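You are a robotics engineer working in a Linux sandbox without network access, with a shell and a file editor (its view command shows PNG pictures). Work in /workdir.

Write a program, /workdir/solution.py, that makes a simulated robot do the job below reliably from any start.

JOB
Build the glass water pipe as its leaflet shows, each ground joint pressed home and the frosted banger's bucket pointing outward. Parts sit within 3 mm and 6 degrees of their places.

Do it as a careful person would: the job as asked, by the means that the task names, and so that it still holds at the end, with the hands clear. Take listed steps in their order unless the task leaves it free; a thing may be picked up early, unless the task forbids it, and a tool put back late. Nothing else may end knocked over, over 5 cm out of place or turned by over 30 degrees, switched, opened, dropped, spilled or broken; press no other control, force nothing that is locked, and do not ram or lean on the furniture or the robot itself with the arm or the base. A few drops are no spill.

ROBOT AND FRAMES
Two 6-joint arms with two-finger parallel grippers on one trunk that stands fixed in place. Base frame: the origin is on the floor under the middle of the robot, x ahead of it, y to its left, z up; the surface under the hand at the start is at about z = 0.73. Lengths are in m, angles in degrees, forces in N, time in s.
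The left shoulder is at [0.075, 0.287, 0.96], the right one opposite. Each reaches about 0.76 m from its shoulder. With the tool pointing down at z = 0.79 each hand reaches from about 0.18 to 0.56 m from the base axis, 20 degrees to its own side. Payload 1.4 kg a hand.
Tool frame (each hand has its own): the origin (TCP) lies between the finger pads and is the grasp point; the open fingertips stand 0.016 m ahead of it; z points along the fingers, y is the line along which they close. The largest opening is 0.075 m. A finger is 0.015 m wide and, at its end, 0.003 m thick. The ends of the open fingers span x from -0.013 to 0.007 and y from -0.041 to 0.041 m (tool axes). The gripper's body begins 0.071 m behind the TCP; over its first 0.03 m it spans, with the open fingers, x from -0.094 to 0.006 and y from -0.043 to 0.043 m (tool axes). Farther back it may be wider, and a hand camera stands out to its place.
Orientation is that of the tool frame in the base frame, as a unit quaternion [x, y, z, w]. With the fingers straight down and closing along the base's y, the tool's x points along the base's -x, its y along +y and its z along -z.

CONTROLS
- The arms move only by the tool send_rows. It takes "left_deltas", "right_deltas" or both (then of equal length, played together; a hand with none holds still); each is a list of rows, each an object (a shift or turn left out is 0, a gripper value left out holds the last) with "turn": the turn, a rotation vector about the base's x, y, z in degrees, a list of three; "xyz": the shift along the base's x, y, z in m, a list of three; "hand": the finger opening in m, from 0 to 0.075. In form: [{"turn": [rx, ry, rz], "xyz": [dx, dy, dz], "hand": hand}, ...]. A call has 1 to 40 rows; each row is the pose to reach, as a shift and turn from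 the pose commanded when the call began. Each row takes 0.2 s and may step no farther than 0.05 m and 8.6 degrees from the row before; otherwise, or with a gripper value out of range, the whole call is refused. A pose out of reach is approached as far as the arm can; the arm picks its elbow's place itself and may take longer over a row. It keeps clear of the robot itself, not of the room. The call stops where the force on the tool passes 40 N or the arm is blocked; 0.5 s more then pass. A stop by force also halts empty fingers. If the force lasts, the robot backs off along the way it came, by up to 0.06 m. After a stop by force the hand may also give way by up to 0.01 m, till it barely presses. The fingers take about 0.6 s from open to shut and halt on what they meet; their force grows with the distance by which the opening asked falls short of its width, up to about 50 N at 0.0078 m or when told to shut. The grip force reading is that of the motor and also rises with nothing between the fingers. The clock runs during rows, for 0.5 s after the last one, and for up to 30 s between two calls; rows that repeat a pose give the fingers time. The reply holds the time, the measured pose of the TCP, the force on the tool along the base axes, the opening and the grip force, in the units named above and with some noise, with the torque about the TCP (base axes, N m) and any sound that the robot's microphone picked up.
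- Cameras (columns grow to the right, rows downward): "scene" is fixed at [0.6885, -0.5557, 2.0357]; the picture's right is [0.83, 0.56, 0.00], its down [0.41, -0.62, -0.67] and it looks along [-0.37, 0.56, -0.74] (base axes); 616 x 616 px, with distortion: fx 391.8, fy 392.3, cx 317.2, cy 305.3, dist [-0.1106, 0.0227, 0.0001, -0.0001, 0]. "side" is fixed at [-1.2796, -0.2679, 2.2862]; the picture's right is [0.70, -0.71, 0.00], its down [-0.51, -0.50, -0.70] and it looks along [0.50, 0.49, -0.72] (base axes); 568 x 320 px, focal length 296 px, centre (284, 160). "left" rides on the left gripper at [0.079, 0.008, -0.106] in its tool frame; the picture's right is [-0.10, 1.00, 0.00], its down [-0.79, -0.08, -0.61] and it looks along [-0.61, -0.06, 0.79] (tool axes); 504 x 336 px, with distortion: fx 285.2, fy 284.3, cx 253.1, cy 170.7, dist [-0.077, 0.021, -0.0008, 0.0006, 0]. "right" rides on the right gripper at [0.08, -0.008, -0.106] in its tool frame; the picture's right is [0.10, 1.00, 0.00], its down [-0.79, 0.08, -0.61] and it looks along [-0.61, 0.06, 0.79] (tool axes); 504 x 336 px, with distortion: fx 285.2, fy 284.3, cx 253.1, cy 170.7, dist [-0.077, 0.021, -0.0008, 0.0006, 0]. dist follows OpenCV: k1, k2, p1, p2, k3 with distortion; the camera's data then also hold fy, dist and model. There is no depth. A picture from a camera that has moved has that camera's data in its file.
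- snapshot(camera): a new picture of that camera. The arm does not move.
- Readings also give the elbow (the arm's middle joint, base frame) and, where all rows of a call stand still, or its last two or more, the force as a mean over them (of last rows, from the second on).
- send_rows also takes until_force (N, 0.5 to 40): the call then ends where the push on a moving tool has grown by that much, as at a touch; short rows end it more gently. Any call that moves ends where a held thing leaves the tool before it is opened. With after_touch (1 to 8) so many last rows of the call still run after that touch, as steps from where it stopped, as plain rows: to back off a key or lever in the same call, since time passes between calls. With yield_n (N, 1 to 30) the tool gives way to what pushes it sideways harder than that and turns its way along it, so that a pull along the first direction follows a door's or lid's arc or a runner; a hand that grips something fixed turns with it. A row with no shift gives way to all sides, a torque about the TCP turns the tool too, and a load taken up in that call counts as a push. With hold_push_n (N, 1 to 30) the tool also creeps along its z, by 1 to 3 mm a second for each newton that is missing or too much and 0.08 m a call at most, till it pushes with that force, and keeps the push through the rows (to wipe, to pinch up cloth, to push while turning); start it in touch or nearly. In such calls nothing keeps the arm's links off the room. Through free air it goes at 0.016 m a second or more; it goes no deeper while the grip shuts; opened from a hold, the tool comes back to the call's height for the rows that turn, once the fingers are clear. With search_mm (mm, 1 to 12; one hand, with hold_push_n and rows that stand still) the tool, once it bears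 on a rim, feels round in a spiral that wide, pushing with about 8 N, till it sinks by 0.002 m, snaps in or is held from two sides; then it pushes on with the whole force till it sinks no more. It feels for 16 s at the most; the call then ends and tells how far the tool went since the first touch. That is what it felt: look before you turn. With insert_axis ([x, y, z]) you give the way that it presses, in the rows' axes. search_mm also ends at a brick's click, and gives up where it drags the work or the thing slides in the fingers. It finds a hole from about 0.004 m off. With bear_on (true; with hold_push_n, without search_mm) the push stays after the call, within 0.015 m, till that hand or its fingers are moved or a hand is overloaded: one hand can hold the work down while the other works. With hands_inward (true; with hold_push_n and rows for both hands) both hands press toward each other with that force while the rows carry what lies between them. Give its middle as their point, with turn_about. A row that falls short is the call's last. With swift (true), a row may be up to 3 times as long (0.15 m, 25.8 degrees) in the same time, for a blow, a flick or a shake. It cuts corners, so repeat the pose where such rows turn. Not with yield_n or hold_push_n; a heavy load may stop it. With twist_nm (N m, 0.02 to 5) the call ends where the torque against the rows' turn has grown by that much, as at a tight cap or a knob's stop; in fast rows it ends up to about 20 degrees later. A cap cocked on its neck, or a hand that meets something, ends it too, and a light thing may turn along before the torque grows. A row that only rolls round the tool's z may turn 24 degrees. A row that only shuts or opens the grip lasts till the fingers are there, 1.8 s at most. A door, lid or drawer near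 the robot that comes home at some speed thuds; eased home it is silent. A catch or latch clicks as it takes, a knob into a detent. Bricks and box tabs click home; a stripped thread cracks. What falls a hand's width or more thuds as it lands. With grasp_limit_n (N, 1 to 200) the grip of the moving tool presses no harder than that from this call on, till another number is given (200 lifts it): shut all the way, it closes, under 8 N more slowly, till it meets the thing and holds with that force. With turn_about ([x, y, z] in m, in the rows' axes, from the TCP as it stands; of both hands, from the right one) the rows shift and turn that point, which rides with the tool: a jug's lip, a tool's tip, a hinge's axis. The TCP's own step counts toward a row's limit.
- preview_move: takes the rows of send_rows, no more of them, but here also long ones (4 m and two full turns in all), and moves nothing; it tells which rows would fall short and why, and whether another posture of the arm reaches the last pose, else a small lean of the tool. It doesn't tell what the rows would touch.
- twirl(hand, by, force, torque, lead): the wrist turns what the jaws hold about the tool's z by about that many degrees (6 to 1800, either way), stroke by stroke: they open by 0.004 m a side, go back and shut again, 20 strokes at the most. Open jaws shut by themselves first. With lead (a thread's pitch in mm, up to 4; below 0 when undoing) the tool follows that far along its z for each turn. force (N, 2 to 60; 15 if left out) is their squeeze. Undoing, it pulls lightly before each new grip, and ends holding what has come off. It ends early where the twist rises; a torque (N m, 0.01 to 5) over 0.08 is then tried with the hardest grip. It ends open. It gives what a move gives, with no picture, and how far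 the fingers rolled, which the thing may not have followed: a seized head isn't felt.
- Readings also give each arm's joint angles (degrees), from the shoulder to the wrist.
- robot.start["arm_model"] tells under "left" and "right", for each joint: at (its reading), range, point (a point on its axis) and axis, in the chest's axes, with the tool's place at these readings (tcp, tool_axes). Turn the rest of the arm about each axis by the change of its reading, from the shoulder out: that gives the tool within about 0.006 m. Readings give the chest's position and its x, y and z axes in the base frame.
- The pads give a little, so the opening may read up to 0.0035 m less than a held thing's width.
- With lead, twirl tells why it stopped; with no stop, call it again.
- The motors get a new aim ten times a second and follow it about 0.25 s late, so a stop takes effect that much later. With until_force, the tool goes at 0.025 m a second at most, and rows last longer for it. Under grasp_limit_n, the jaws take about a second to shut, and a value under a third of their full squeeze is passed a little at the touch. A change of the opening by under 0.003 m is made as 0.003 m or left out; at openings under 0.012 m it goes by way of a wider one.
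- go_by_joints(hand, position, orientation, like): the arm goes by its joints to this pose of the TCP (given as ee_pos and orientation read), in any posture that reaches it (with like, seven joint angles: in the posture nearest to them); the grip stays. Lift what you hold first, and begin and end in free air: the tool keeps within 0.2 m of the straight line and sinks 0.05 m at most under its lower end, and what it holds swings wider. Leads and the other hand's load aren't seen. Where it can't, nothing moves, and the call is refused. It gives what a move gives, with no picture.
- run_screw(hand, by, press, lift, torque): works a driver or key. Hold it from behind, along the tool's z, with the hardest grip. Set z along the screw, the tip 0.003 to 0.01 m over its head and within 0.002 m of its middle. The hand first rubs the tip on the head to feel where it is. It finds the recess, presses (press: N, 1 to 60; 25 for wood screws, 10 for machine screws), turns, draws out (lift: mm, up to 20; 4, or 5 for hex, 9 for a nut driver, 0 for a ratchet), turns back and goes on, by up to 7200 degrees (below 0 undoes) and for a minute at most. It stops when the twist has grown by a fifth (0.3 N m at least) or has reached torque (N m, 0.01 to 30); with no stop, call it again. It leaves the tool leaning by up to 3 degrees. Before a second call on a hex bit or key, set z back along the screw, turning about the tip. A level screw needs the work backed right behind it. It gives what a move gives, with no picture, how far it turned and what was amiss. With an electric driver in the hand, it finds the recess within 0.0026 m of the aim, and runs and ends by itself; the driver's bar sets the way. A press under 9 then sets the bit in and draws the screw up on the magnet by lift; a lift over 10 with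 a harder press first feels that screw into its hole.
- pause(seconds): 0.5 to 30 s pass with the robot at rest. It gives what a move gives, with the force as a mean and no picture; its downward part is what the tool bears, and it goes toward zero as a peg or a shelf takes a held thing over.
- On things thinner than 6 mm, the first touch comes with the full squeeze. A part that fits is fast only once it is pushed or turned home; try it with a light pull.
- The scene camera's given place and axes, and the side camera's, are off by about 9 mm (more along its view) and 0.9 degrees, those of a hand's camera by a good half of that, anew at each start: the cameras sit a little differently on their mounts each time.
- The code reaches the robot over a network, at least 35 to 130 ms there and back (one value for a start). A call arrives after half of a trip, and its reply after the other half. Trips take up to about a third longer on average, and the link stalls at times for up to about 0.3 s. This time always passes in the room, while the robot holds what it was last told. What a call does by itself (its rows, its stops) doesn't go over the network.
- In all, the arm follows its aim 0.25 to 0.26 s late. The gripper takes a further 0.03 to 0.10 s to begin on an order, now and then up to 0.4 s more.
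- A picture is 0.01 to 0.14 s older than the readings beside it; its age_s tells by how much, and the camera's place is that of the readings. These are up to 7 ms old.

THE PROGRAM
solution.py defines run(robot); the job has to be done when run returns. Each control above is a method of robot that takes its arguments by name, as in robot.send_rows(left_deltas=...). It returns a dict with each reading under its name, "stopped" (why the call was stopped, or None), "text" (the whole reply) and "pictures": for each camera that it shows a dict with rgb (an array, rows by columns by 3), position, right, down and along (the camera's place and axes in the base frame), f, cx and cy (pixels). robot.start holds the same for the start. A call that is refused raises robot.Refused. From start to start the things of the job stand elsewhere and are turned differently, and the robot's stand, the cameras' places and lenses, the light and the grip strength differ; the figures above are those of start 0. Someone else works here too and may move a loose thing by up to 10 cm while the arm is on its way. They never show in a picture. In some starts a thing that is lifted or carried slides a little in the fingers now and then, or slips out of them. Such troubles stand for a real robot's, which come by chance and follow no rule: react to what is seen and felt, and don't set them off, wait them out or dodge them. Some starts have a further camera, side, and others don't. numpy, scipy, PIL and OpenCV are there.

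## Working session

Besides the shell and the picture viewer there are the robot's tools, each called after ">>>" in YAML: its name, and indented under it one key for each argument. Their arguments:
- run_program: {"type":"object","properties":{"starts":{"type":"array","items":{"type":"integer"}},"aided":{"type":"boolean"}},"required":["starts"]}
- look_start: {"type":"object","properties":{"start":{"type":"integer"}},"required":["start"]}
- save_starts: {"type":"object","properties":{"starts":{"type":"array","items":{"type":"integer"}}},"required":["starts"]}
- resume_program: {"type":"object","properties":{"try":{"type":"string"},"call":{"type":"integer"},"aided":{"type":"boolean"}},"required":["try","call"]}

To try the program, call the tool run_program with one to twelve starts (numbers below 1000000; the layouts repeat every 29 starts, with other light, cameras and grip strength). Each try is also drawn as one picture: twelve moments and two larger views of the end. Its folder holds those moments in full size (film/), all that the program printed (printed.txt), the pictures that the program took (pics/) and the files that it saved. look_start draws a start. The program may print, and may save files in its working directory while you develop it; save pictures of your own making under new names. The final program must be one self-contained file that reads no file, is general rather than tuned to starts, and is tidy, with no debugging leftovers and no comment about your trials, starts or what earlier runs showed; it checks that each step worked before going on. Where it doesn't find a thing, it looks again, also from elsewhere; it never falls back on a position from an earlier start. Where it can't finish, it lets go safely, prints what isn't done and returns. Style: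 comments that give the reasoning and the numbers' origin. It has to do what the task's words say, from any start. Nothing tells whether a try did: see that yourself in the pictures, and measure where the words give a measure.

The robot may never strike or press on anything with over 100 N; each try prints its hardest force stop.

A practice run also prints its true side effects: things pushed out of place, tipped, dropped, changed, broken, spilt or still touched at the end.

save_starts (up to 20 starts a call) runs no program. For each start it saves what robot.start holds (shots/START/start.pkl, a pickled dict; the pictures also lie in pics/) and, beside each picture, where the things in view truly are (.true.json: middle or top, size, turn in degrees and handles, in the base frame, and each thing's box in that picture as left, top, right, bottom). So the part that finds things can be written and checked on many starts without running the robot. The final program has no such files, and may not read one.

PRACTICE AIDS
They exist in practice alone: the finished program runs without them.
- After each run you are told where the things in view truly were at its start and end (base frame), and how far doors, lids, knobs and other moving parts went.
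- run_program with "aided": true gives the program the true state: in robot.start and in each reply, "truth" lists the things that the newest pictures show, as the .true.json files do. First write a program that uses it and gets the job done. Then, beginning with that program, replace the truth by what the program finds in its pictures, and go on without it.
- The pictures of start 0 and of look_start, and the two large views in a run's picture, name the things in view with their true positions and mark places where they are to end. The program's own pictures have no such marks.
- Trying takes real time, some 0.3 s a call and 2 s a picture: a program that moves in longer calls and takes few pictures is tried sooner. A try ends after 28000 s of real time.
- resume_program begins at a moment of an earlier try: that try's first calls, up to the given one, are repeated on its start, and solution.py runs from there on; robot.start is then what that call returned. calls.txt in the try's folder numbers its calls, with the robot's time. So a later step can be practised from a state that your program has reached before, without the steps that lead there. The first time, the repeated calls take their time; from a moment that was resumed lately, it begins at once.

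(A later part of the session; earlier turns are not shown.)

```bash
cd /workdir; for d in runs/041_*; do echo $d $(wc -l < $d/calls.txt) $(tail -1 $d/calls.txt); done
```

```text
runs/041_start7022 664 664 940.4 s send_rows
runs/041_start7023 675 675 1027.6 s send_rows
runs/041_start7024 581 581 806.6 s send_rows
runs/041_start7025 681 681 1016.3 s send_rows
runs/041_start7026 638 638 880.2 s send_rows
runs/041_start7027 565 565 792.0 s send_rows
runs/041_start7028 618 618 860.9 s send_rows
runs/041_start7029 815 815 1273.7 s send_rows
runs/041_start7030 644 644 871.0 s send_rows
runs/041_start7031 658 658 936.9 s send_rows
runs/041_start7032 618 618 878.2 s send_rows
runs/041_start7041 667 667 937.5 s send_rows
```

```bash
cd /workdir; sed -n 255,498p src/70_task.py
```

```text
        parent, _, depth = SEATS[part.name]
        height = (CLEAR_HEIGHTS[part.name] + 0.022) * UP
        self.go(arm, self.over_seat(part, goal, height))
        if not self.watch_joint(part, [arm]):
            return []
        mouth = carry(world.seat(part), (depth + 5) * MM * UP)
        watching = self.aim_at(self.other(arm), mouth, 0.19, unlike=[mouth - arm.camera[:3, 3], UP] + tried,
                               ignore=[part, world.bodies[parent]], sweep=(0, -height, -height - BACK_OFF * arm.pose[:3, 2]))
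        tried.append(mouth - self.other(arm).camera[:3, 3])
        return self.arms if watching else [arm]

    def line_up(self, part, goal, cameras, ledge, offset):
        """Bring the part to 4 mm over the ledge, down a funnel that narrows as the aim improves.
        Tells whether the base stayed in its place."""
        for _ in range(4):
            if not self.watch_joint(part, cameras):
                return False
            miss = self.miss(part) - offset
            aside = length(miss[:2])
            height = (CLEAR_HEIGHTS[part.name] if aside > 2.5 * MM and miss[2] > CLEAR_HEIGHTS[part.name] else ledge) + 4 * MM
            near = miss[2] < ledge + 12 * MM and aside < 2.5 * MM
            target = self.over_seat(part, goal, offset + (height + (0 if near else 4 * MM)) * UP)
            if not self.hands.settle(part.parent, target, 0.6 * MM) or near:
                break
        return True

    def enter(self, part, goal, cameras, ledge, go):
        """Lower the part past a ledge into the socket, and tell whether it went in. If it lands on the rim, it is lifted
        and tried again, offset by the miss that the cameras show, or else to each side in turn, farther with each go."""
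        arm, offset, snaps = part.parent, np.zeros(3), self.hands.snaps
        for attempt in range(5):
            if not self.line_up(part, goal, cameras, ledge, offset):
                break
            hovering = self.hands.aim[arm]
            self.lower(part, self.world.seat(part), max(ledge - 0.012, 0))
            self.watch(part, cameras)
            miss = self.miss(part)
            if miss[2] < ledge - min(6.5 * MM, ledge / 2) and length(miss[:2]) < 6 * MM or self.hands.snaps > snaps:
                return True
            self.eyes.doubt(self.world.base, 0.5)
            self.hands.aim_for(arm, hovering)
            self.glide(arm, shifted(arm.pose, 6 * MM * UP))
            side = turn((attempt + 4 * go) * 137.5 * DEG * UP)[:, 0] * (1.5 + 0.7 * go) * MM  # the golden angle spreads evenly
            offset = offset - 0.7 * miss * (1, 1, 0) if 1.2 * MM < length(miss[:2]) < 4 * MM and attempt % 2 == 0 else side
        return False

    def withdraw(self, part):
        """Lift the part straight up by 25 mm, or for as far as it takes to get it out of its socket."""
        miss = self.miss(part)
        rise = CLEAR_HEIGHTS[part.name] + 0.02 - miss[2] if length(miss[:2]) < 0.02 else 0
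        self.hands.glide(part.parent, shifted(part.parent.pose, max(rise, 0.025) * UP), stride=0.008)

    def insert(self, part, goal):
        """Get the part into its socket, with a fresh look for the base before another go. Gives the watching arms."""
        tried = []
        for go in range(3):
            cameras = self.present(part, goal, tried)
            if cameras and all(self.enter(part, goal, cameras, ledge, go) for ledge in LEDGES[part.name]):
                return cameras
            self.withdraw(part)
            self.park(part.parent)
            self.locate(self.world.base)
        raise Setback("its foot did not find the socket")

    def lags(self, part):
        return lag_per_newton(part.parent.points, part.parent.axes, part.pose[:3, 3])

    def press_home(self, part, goal, most):
        """Lower the part to its seat and press with growing force until the joint snaps home. Gives that force."""
        arm, hands, snaps = part.parent, self.hands, self.hands.snaps
        if self.miss(part)[2] > 8 * MM:
            hands.glide(arm, self.over_seat(part, goal, 5 * MM * UP), stride=0.005, still=3)
        if hands.force(arm)[2] < TOUCH:
            self.lower(part, self.world.seat(part), -4 * MM)
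        rest, lags = hands.aim[arm], self.lags(part)
        force = resting = hands.force(arm)[2]
        while hands.snaps == snaps and force < most - 1:
            force = min(force + 4, most)
            if not hands.aim_for(arm, rest + (force - resting) * lags, stride=0.003, still=3):
                break
        hands.aim_for(arm, arm.q, stride=0.008)  # aimed at where they are, the joints neither push nor pull
        return force

    def join(self, part, move, in_socket):
        """Make the joint, let go and check the result. A ground joint is home when it has been heard to snap,
        or else when it sits right after a second and firm push."""
        snaps, self.attempt = self.hands.snaps, move.goal @ move.grip
        cameras = [move.arm] if in_socket else self.insert(part, move.goal)
        force, most = 0, min(move.push, MOST_LAG / abs(self.lags(part)).max())
        # A part is only set in, for a new grip, where this one is too weak for the snap and would just rock the pipe,
        # and where it is still turned aside: once it has snapped home, it cannot be turned.
        if most < SNAP_PUSH and not in_socket and part.name not in DROP_IN or not self.faces_out(part, part.pose, 4):
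            self.lower(part, self.world.seat(part), 2 * MM)
        elif self.hands.snaps == snaps:
            force = self.press_home(part, move.goal, min(most, LIGHT_PUSH) if part.name in DROP_IN else most)
        self.eyes.doubt(self.world.base, 0.7)
        snapped = self.hands.snaps > snaps
        if not snapped and not (self.watch_joint(part, cameras) and self.at_seat(part)):
            raise Setback("it does not go down into its socket")
        self.leave_in_socket(part)
        views = self.eyes.look(*cameras)
        part.missed = not self.eyes.confirm(part, views) and not snapped
        if snapped or in_socket and force > FIRM_PUSH and self.sits_right(part):
            self.home.add(part)
        self.audit(views)

    def at_seat(self, part):
        """Whether the part is deep enough in its socket to stay there."""
        miss, depth = self.miss(part), SEATS[part.name][2] * MM
        return length(miss[:2]) < 6 * MM and abs(miss[2]) < depth - max(4 * MM, 0.35 * depth)

    def put_in_socket(self, part):
        pose, seat = part.pose, self.world.seat(part)
        pose = frame(seat[:3, 3], swing(pose[:3, 2], seat[:3, 2]) @ pose[:3, :3])
        self.world.put(part, self.world.bodies[SEATS[part.name][0]], pose, 1.5 * IN_SOCKET, seat)

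    def leave_in_socket(self, part):
        arm = part.parent
        self.put_in_socket(part)
        self.let_go(arm, arm.opening + 2 * MM)
        self.eyes.doubt(self.world.base, 0.3)

    def sits_right(self, part):
        """The job's own tolerance."""
        return (not part.lost and length(self.miss(part)) < 3 * MM and angle_between(part.pose[:3, 2], UP) < 6 * DEG
                and self.faces_out(part, part.pose, 6))

    def audit(self, views):
        """A part that only lies in its socket can be knocked askew again, for as long as nothing covers it."""
        for part in [part for part in self.parts if part in self.home and part.name in DROP_IN]:
            apart = np.array([(other.pose - part.pose)[:3, 3] for other in self.home])
            if not ((length(apart[:, :2]) < 0.02) & (apart[:, 2] > 0)).any():
                part.missed = self.eyes.refute(part, views)
                if not self.sits_right(part):
                    self.home.remove(part)

    # ---- the leaflet's steps

    def recover(self, part):
        """Leave nothing in the hands and both arms parked."""
        arm = part.parent
        if self.holds(part) and self.at_seat(part):
            self.leave_in_socket(part)  # it may be fast already, and lifting it would lift the pipe
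        for _ in range(3):
            if self.holds(part):
                try:
                    self.withdraw(part)
                    self.park(self.other(arm))
                    self.set_down(part, self.planner.put_down(part))
                except (Setback, ValueError):
                    self.planner.failed.append(self.attempt)
        if self.holds(part):
            self.lower(part, frame(TABLE_Z * UP), 0)  # onto whatever is below
        if isinstance(part.parent, Arm):
            self.let_go(arm, arm.opening)
            part.parent = part.local = None
        for arm in self.arms:
            self.park(arm)

    def settled_in(self, part):
        """Whether a part that only drops in lies right in its socket, on a closer look if need be."""
        if not self.sits_right(part):
            self.eyes.doubt(part, 4)
            self.examine(part)
        return self.sits_right(part)

    def install(self, part):
        """One try at a part: by way of stopovers on the table if need be, and with a new grip for the push."""
        world = self.world
        for earlier in range(5):
            for body in (world.base, world.racks[SLOTS[part.name][0]]):
                if body.lost:
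                    self.locate(body)
            self.locate(part)
            if part.parent is None and self.at_seat(part):
                self.put_in_socket(part)
            if world.in_socket(part) and part.name in DROP_IN and self.settled_in(part):
                self.home.add(part)
                return
            if part.lost:
                continue
            in_socket = world.in_socket(part) and part.name not in DROP_IN and self.faces_out(part, part.pose, 4)
            move = self.planner.next_move(part, SPARE, earlier) or self.planner.next_move(part, LEAST_SPARE, earlier)
            if move is None:
                self.shove(part)
                continue
            self.take(part, move)
            if not in_socket:
                self.glide(move.arm, shifted(move.arm.pose, LIFT * UP), stride=0.01)
            if move.to_seat:
                self.join(part, move, in_socket)
                self.park(self.other(move.arm))
            else:
                self.watch(part, [move.arm])
                self.set_down(part, move.goal)
            if part in self.home:
                return
        raise Setback("it has not gone home")

    def pending(self):
        """What is left of the first step that is not complete."""
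        steps = ([part for part in map(self.world.bodies.get, step) if part not in self.home] for step in STEPS)
        return next(filter(None, steps), [])

    def inspect(self):
        """Look the finished pipe over from both sides."""
        for arm in self.arms:
            self.aim_at(arm, carry(self.world.base.pose, (0, 0.07 * arm.side, 0.18)), 0.25, unlike=[UP])
        views = self.eyes.look(*self.arms)
        self.eyes.confirm(self.world.base, views)
        self.audit(views)

    def build(self):
        self.survey(list(self.world.bodies.values()))
        tries = dict.fromkeys(self.parts, 0)
        while any(tries[part] < MOST_TRIES for part in self.pending()):
            # The parts take turns, but one that has just fallen comes first: unseen, it may lie in any grip's way.
            part = min(self.pending(), key=lambda part: tries[part] - (0 if part.known else 1.5))
            tries[part] += 1
            try:
                self.install(part)
            except (Setback, ValueError) as setback:  # the latter where a fit or a search has nothing to go on
                print("%s: %s" % (part.name, setback))
                self.planner.failed.append(self.attempt)
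                self.recover(part)
            if not self.pending():
                self.inspect()

    def finish(self):
        for part in filter(None, map(self.load, self.arms)):
            self.recover(part)
        for arm in self.arms:
            self.park(arm)


def run(robot):
    builder = Builder(robot)
    try:
        builder.build()
    except Exception as error:  # even so the hands let go safely, and what is left undone is told
        print("Stopped: %r" % error)
    builder.finish()
    left = [part.name for part in builder.parts if part not in builder.home]
    print("Not done: " + ", ".join(left) if left else "The pipe is built.")
```

```bash
cd /workdir; python3 - <<'E'
import glob,cv2,numpy as np
d='runs/041_start7029'
snaps=[int(l.split()[0]) for l in open(d+'/calls.txt') if 'snapshot' in l]
fs=[f for f in sorted(glob.glob(d+'/pics/*.png'),key=lambda f:int(f.split('/')[-1].split('_')[0])) if not f.split('/')[-1].startswith('000')]
m=dict(zip(snaps,fs))
print([ (c,m[c].split('_')[-1][0]) for c in snaps if c>695])
E
```

```text
[(696, 'r'), (701, 'l'), (702, 'r'), (705, 'l'), (706, 'r'), (711, 'l'), (712, 'r'), (714, 'l'), (716, 'l'), (718, 'l'), (720, 'l'), (723, 'l'), (726, 'l'), (733, 'l'), (735, 'l'), (736, 'r'), (740, 'l'), (741, 'r'), (746, 'l'), (747, 'r'), (752, 'l'), (753, 'r'), (756, 'l'), (757, 'r'), (762, 'l'), (763, 'r'), (765, 'l'), (767, 'l'), (769, 'l'), (771, 'l'), (774, 'l'), (778, 'l'), (783, 'l'), (785, 'l'), (786, 'r'), (790, 'l'), (791, 'r'), (797, 'l'), (798, 'r'), (802, 'l'), (803, 'r'), (806, 'l'), (807, 'r'), (812, 'l'), (813, 'r')]
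```

```bash
cd /workdir; python3 - <<'E'
import glob,cv2,numpy as np
d='runs/041_start7029'
snaps=[int(l.split()[0]) for l in open(d+'/calls.txt') if 'snapshot' in l]
fs=[f for f in sorted(glob.glob(d+'/pics/*.png'),key=lambda f:int(f.split('/')[-1].split('_')[0])) if not f.split('/')[-1].startswith('000')]
m=dict(zip(snaps,fs))
ims=[]
for c in [702,706,711,712,716,723,726,753,757,762,767,771,778,803,807,812]:
    im=cv2.resize(cv2.imread(m[c]),(420,280),interpolation=cv2.INTER_AREA);cv2.putText(im,'call %d %s'%(c,m[c].split('_')[-1][0]),(5,270),0,.6,(0,255,255),2);ims.append(im)
cv2.imwrite('/tmp/a.png',np.vstack([np.hstack(ims[i:i+4]) for i in range(0,len(ims),4)]))
E
```

```text
(no output)
```

View /tmp/a.png

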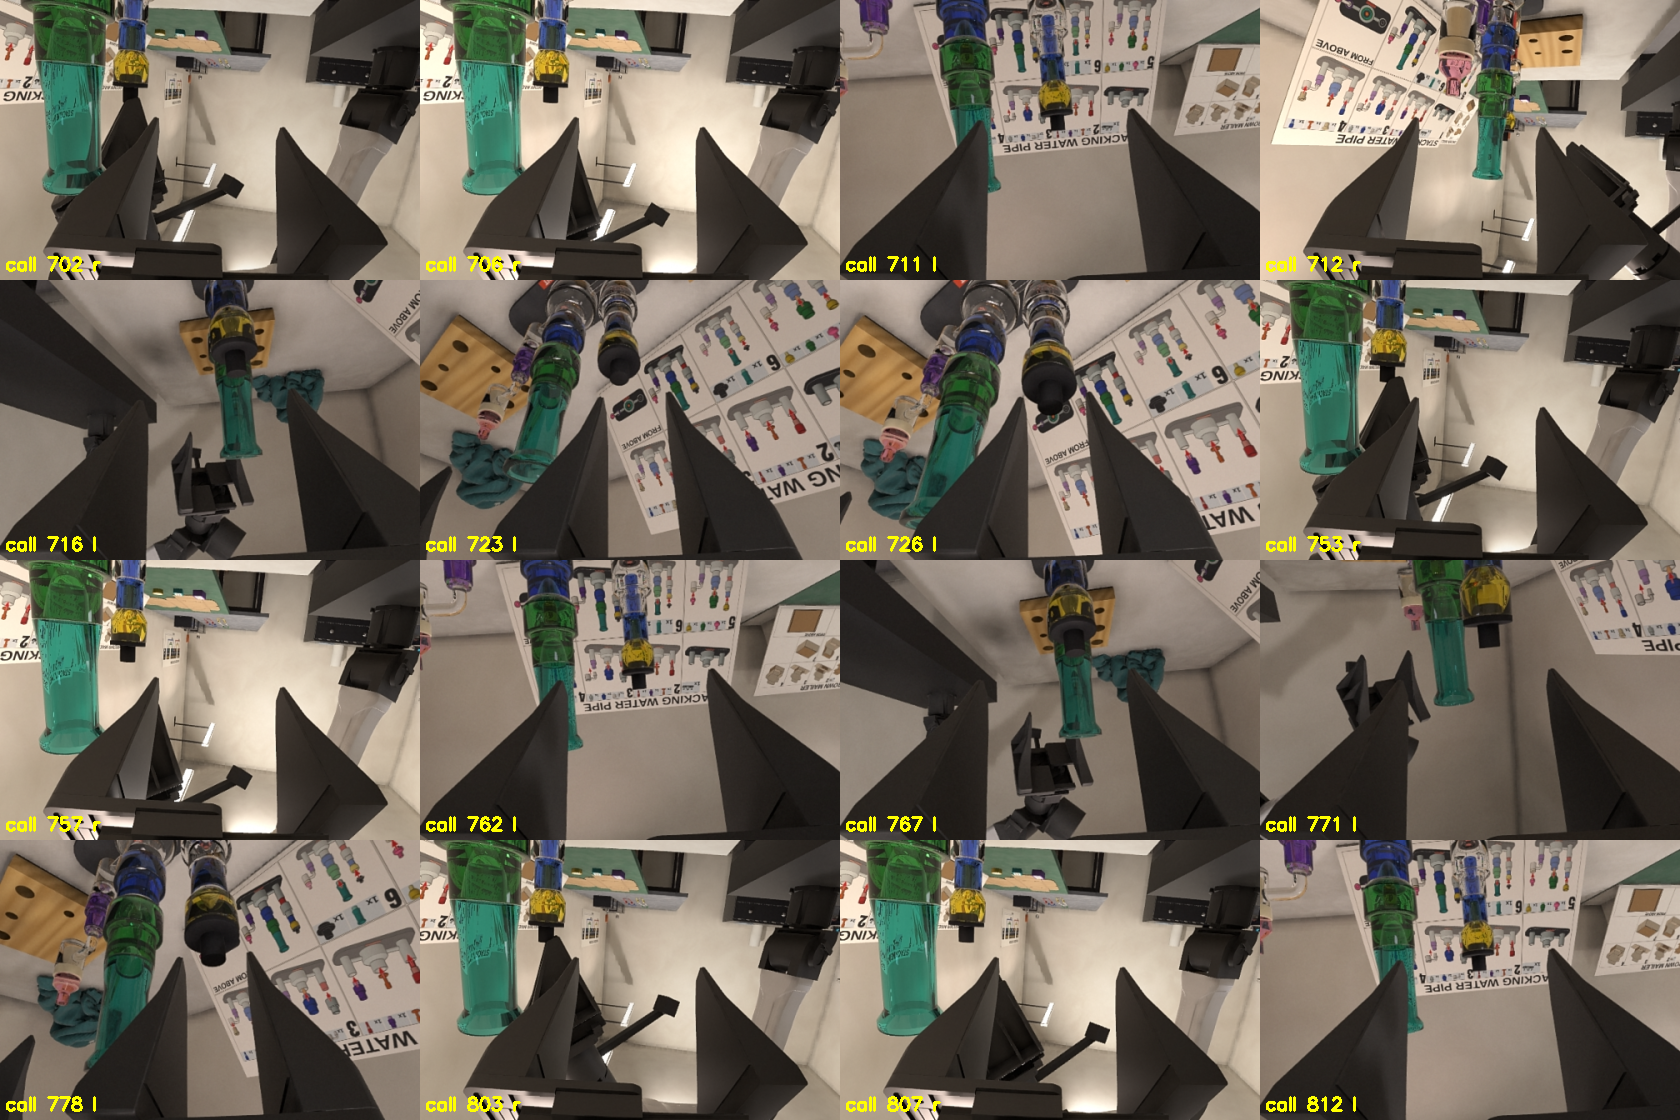

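```bash
cd /workdir; ls; sed -n 1,256p src/65_eyes.py
```

```text
__pycache__
around.py
c1.py
calls.py
campose.py
classic.py
cmpnets.py
convold.py
data
devassist.py
devdrop.py
devload.py
devpush.py
devrec.py
devsetup.py
devtask.py
devtruth.py
e8.py
endmont.py
enterstat.py
export.py
fing.pkl
fromrun.py
jumps.py
lab
labcheck.py
labels.py
loose1.py
mk.sh
mont.py
net
old
pics
pressstat.py
py
runs
s10.pkl
seeat.py
shapecheck.py
shots
show.py
show_truth.py
showdata.py
showlab.py
showlab2.py
solution.py
solve1.py
src
start0
sysid.py
t_b.py
t_banger.py
t_cover.py
t_d.py
t_ex.py
t_far.py
t_far_run.py
t_find.py
t_find2.py
t_lag.py
t_low.py
t_low2.py
t_none.py
t_open.py
t_plan.py
t_regain.py
t_route.py
t_shape.py
t_short.py
t_short2.py
t_survey.py
t_swing.py
t_syn.py
t_tmp.py
t_tmp2.py
t_why.py
train.py
unet.py
# ----------------------------------------------------------------------------- finding things

# Spreads for World.loosen: mm along and degrees about x, y and z.
STANDING = np.array([1, 1, 0, 0, 0, 0.4])           # per mm by which a rack or the base may have slid
ROLLING = np.array([1, 1, 0.1, 0.3, 0.3, 2])        # the same for a loose part
SLIPPING = np.array([1, 0.1, 1, 0.2, 1.5, 0.2])     # the same between the pads, in the tool's axes
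IN_SOCKET = np.array([0.3, 0.3, 1, 0.8, 0.8, 1.5])  # the same in a hole
LYING = np.array([1, 1, 0.6, 1.5, 1.5, 2])          # a loose part seen afresh, which may lean on something


class Window:
    """What a view shows around a place, on a square grid of rays, for judging one body's poses there."""

    def __init__(self, world, view, body, centre):
        camera = view.arm.camera
        self.body, self.eye = body, camera[:3, 3]
        grid = np.transpose(combinations(*[np.linspace(-1.5, 1.5, 40) * body.radius] * 2))
        self.rays = unit(centre - self.eye + grid @ swing(UP, unit(centre - self.eye))[:, :2].T)
        pixels = view.project(camera, self.eye + self.rays)
        self.depth = np.where(view.inside(pixels) & (self.rays @ camera[:3, 2] > 0.5), np.inf, 0)
        self.weight = ((self.depth > 0).mean() + 1e-3) / max(length(centre - self.eye), 0.15) ** 2
        if body.solids is RACK:
            self.depth[sample(view.clutter, (pixels[None] - 0.5) / 2)[0] > 0.5] = 0
        for owner, solid, pose in world.screens(view.arm):
            if owner is not body:
                hit = first_hit([solid], pose, self.eye, self.rays)
                # In front of something with the same look, the body would not show either.
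                self.depth = np.minimum(self.depth, np.where(np.isfinite(hit) & (solid.look in body.looks), 0, hit))
        self.chance = sum(view.chance(look, pixels[None])[0] for look in body.looks) * (self.depth > 0)

    def overlap(self, pose):
        """Area that both the pose and the picture give to the body, and area that either does."""
        hit = first_hit(self.body.solids, pose, self.eye, self.rays)
        shows = hit < self.depth
        both, unseen = self.chance[shows].sum(), np.isfinite(hit).sum() - shows.sum()
        return self.weight * np.array([both, shows.sum() + self.chance.sum() - both + 0.05 * unseen + 1])


def likeness(windows, pose):
    both, either = sum(window.overlap(pose) for window in windows)
    return both / either


class Eyes:
    """Keeps the world's poses true to the hand cameras' pictures."""

    def __init__(self, world, hands):
        self.world, self.hands = world, hands

    def look(self, *arms):
        views = [self.hands.picture(arm) for arm in arms]
        self.update(views)
        return views

    def update(self, views):
        world = self.world
        bodies = [body for body in world.bodies.values() if not body.lost and body.solids is not LEAFLET]
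        for body in bodies:
            if body.parent is None or isinstance(body.parent, Arm):
                self.doubt(body, 0.2 if body.parent is None else 0.6)
        world.fit(views, bodies)

    def doubt(self, body, by):
        """Allow for the body's having moved by some mm, in the ways that its support lets it."""
        if isinstance(body.parent, Arm):
            self.world.loosen(body, by * SLIPPING, body.parent.pose)
        elif body.parent is not None:
            self.world.loosen(body, by * IN_SOCKET, body.pose)
        else:
            self.world.loosen(body, by * (ROLLING if body.name in SEATS else STANDING))

    def confirm(self, body, views):
        """Whether the views show the body where it is thought to be, after following a small move of it."""
        world = self.world
        for by in (4, 12):
            before, saved = world.agreement(views, body), world.save()
            if before > 0.7:
                break
            self.doubt(body, by)
            self.update(views)
            if world.agreement(views, body) < max(before + 0.1, 0.55):
                world.restore(saved)
        return world.agreement(views, body) > 0.45

    def follow_swing(self, part, views):
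        """A part that is held at a thin place can swing between the pads, farther than a fit would follow it."""
        world, arm, pads = self.world, part.parent, frame(5 * MM * UP)
        before, saved = world.agreement(views, part), world.save()
        windows = self.windows(part, views, (part.centre + arm.pose[:3, 3]) / 2)
        swings = pads @ frame(axes=turn(np.outer(np.arange(-90, 91, 6) * DEG, (0, 1, 0)))) @ inverse(pads) @ part.local
        best = max(before + 0.3, 0.45), saved
        for pose in sorted(arm.pose @ swings, key=lambda pose: -likeness(windows, pose))[:3]:
            part.local = inverse(arm.pose) @ self.climb(part, windows, pose, [0, 2, 4], arm.pose[:3, :3])[1]
            self.doubt(part, 3)
            self.update(views)
            best = max(best, (world.agreement(views, part), world.save()), key=lambda result: result[0])
            world.restore(saved)
        world.restore(best[1])

    def refute(self, body, views):
        """Whether the views ought to show a good stretch of the body's outline, and do not."""
        return not self.confirm(body, views) and len(self.world.shown(views, body)) > 25

    def revise(self, older):
        """Give older views the benefit of what has been learnt about the arms' lasting errors since."""
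        for view in older:
            view.arm.restore(np.r_[self.world.arms[view.arm.side].errors[:18], view.arm.errors[18:]], 0)

    def windows(self, body, views, centre):
        return [Window(self.world, view, body, centre) for view in views]

    def blobs(self, body, view):
        """Rays to the largest patches of the body's look that nothing known accounts for."""
        camera, chance = view.arm.camera, view.chances[body.solids[0].look].copy()
        rows, columns = np.nonzero(chance > 0.1)
        rays = view.rays(camera, np.c_[columns, rows] * 2 + 0.5)
        for owner, solid, pose in self.world.screens(view.arm):
            if owner is not body and solid.look in body.looks:
                hit = np.isfinite(first_hit([solid], pose, camera[:3, 3], rays))
                chance[rows[hit], columns[hit]] = 0
        patches = cv2.GaussianBlur(chance, (0, 0), 2) > 0.3
        _, _, stats, centres = cv2.connectedComponentsWithStats(patches.astype(np.uint8))
        rays = view.rays(camera, centres[1 + np.argsort(-stats[1:, cv2.CC_STAT_AREA])] * 2 + 0.5)
        x, y, _ = (camera[:3, 3] + rays * (TABLE_Z + body.middle[2] - camera[2, 3]) / np.minimum(rays[:, 2:], -0.01)).T
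        return rays[(x > 0.12) & (x < 1) & (abs(y) < BENCH_HALF_WIDTH)][:3]

    def at_rest(self, body, sights):
        """For each sight (eye and ray), poses with the body's middle on it: a stack for the table, one for a rack's top."""
        if body.name in SEATS:
            rests = np.r_[rest_poses(body), frame(-body.middle * (1, 1, 0))[None]]
            poses = (upright((0, 0, 0), np.arange(18) * 20 * DEG)[:, None] @ rests).reshape(-1, 4, 4)
        else:
            poses = upright((0, 0, 0), np.arange(-30, 31, 15) * DEG)  # these face the robot, more or less
        heights = carry(poses, body.middle)[:, 2]
        for (eye, ray), level in itertools.product(sights, (0, RACK_TOP) if body.name in SEATS else (0,)):
            spots = eye + np.outer((TABLE_Z + level + heights - eye[2]) / min(ray[2], -0.01), ray)
            spot = spots.mean(0)
            on_rack = any(clearance_from(RACK, rack.pose, spot[None])[0] < body.radius
                          for rack in self.world.racks.values() if not rack.lost)
            if on_rack or not level:
                yield spot, shifted(poses, spots - np.outer(heights, UP))

    @staticmethod
    def at_any_tilt(part, sights):
        """A part that has fallen may lean on anything: stacks of poses for the spots where most of the sights cross."""
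        spots = np.zeros((0, 3))
        for (a, u), (b, v) in itertools.combinations(sights, 2):
            if length(np.cross(u, v)) > 0.3:
                s, t, gap = np.linalg.solve(np.c_[u, -v, unit(np.cross(u, v))], b - a)
                if abs(gap) < 0.5 * part.radius and min(s, t) > 0.05 and (a + s * u)[2] > TABLE_Z:
                    spots = np.r_[spots, [(a + s * u + b + t * v) / 2]]
        axes = Rotation.random(150 if part.round else 900, 0).as_matrix()
        for _ in range(3):
            if len(spots):
                near = length(spots[:, None] - spots) < 0.4 * part.radius
                near = near[near.sum(1).argmax()]
                spot, spots = spots[near].mean(0), spots[~near]
                yield spot, frame(spot, axes) @ frame(-part.middle)

    def suits(self, body, spot):
        """The racks look alike, and are told apart by their side."""
        return all(side * spot[1] > 0.05 for side, rack in self.world.racks.items() if rack is body)

    @staticmethod
    def climb(body, windows, pose, ways, axes=np.eye(3)):
        """Move the pose in these ways (shifts 0 to 2, turns 3 to 5) for as long as that makes it more like the pictures."""
        best, stride = likeness(windows, pose), 0.3
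        steps = np.r_[np.eye(6)[ways], -np.eye(6)[ways]] * np.repeat([body.radius, 1], 3)
        while stride > 0.02:
            about = frame(carry(pose, body.middle), axes)
            tries = [about @ nudge(stride * step) @ inverse(about) @ pose for step in steps]
            values = [likeness(windows, each) for each in tries]
            if max(values) > best + 0.002:
                best, pose = max(values), tries[np.argmax(values)]
            else:
                stride /= 2
        return best, pose

    @staticmethod
    def distinct(body, guesses, count, apart):
        """The best so many guesses (likeness, pose and so on) that lie this angle apart, or as far in place.
        A round body's spin makes no difference, or one pose would crowd out all others."""
        marks, kept = body.middle + body.radius * np.array([UP, -UP, (not body.round, 0, 0)]), []
        for guess in sorted(guesses, key=lambda guess: -guess[0]):
            gaps = (length(carry(guess[1] - other[1], marks)).max() for other in kept)
            if len(kept) < count and all(gap > apart * body.radius for gap in gaps):
                kept.append(guess)
        return kept

    def likeliest(self, body, views, stacks, ways):
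        """The best few poses that the stacks lead to. A climb bridges some 20 degrees, so its starts are spread out."""
        found, spots = [], []
        for spot, poses in stacks:
            if self.suits(body, spot) and all(length(spot - other) > 0.25 * body.radius for other in spots):
                spots.append(spot)
                windows = sorted(self.windows(body, views, spot), key=lambda window: -window.weight * window.chance.sum())[:3]
                found += [(likeness(windows, pose), pose, windows) for pose in poses]
        found = self.distinct(body, found, 14, 35 * DEG)
        found = [self.climb(body, windows, pose, ways) for value, pose, windows in found if value > 0.5 * found[0][0] > 0.06]
        return [pose for _, pose in self.distinct(body, found, 5 if body.name in SEATS else 1, 15 * DEG)]

    def trial(self, body, views, parent, pose, bonus=0.0):
        """Fit the body to the views from this pose on. Gives its likeness then and that state of the world."""
        world, saved = self.world, self.world.save()
        world.put(body, parent, pose, 2 * IN_SOCKET if parent else 5 * LYING if body.name in SEATS else 30 * STANDING)
        if body.solids is not LEAFLET:
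            world.fit(views, [body])
        result = likeness(self.windows(body, views, body.centre), body.pose) + bonus, world.save()
        world.restore(saved)
        return result

    def find(self, body, views, least=0.55):
        """Search the views for the body, wherever it may rest. Tells whether a pose was at least this like them."""
        world = self.world
        sights = [(view.arm.camera[:3, 3], ray) for view in views for ray in self.blobs(body, view)]
        poses = self.likeliest(body, views, self.at_rest(body, sights), [0, 1, 5])
        results = [self.trial(body, views, None, pose) for pose in poses + ([body.pose] if body.known and not body.parent else [])]
        # In a hole less of a part shows, and a likeness is less likely to be chance; at a free tilt it is more so.
        results += [self.trial(body, views, *hole, bonus=0.2) for hole in world.holes(body)]
        if body.name in SEATS and all(value < 0.72 for value, _ in results):
            poses = self.likeliest(body, views, self.at_any_tilt(body, sights), slice(6))
            results += [self.trial(body, views, None, pose, bonus=-0.04) for pose in poses]
        value, best = max(results, key=lambda result: result[0], default=(0, None))
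        if value > least:
            world.restore(best)
            world.loosen(body, 1.5 * (IN_SOCKET if body.parent else LYING if body.name in SEATS else STANDING))
        return value > least

    def find_fixtures(self, views, older):
        """Find the base and the racks, or find them anew where they fit badly."""
        for body in (self.world.base, *self.world.racks.values()):
            # Until both cameras have seen the base, they disagree by centimetres, so each is taken alone.
            for chosen in [views + older] if older else [[view] for view in views]:
                if body.lost or older and self.world.agreement(views + older, body) < 0.6:
                    self.find(body, chosen)
                    self.update(views)
                    self.revise(older)
        if self.world.bench is None and not self.world.base.lost:
            self.world.bench = frame(self.world.base.pose[:3, 3])

    def fill_racks(self, parts, views):
        """Put those of the parts in their holes in the racks that the views show there."""
        world, saved = self.world, {part: (part.parent, part.local, part.missed) for part in parts}
        parts = [part for part in parts if not world.racks[SLOTS[part.name][0]].lost]
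        for part in parts:
            rack = world.racks[SLOTS[part.name][0]]
            world.put(part, rack, rack.pose @ slot_pose(part.name), IN_SOCKET * (1, 1, 0.3, 1, 1, 1), rack.pose @ slot_pose(part.name))
        for part in [part for part in parts if likeness(self.windows(part, views, part.centre), part.pose) < 0.3]:
            part.parent, part.local, part.missed = saved[part]


def frozen(views):
    """The views with their cameras fixed where they stand now, for use after the arms have moved on."""
    for view in views:
        view.arm = copy.copy(view.arm)
    return views
```

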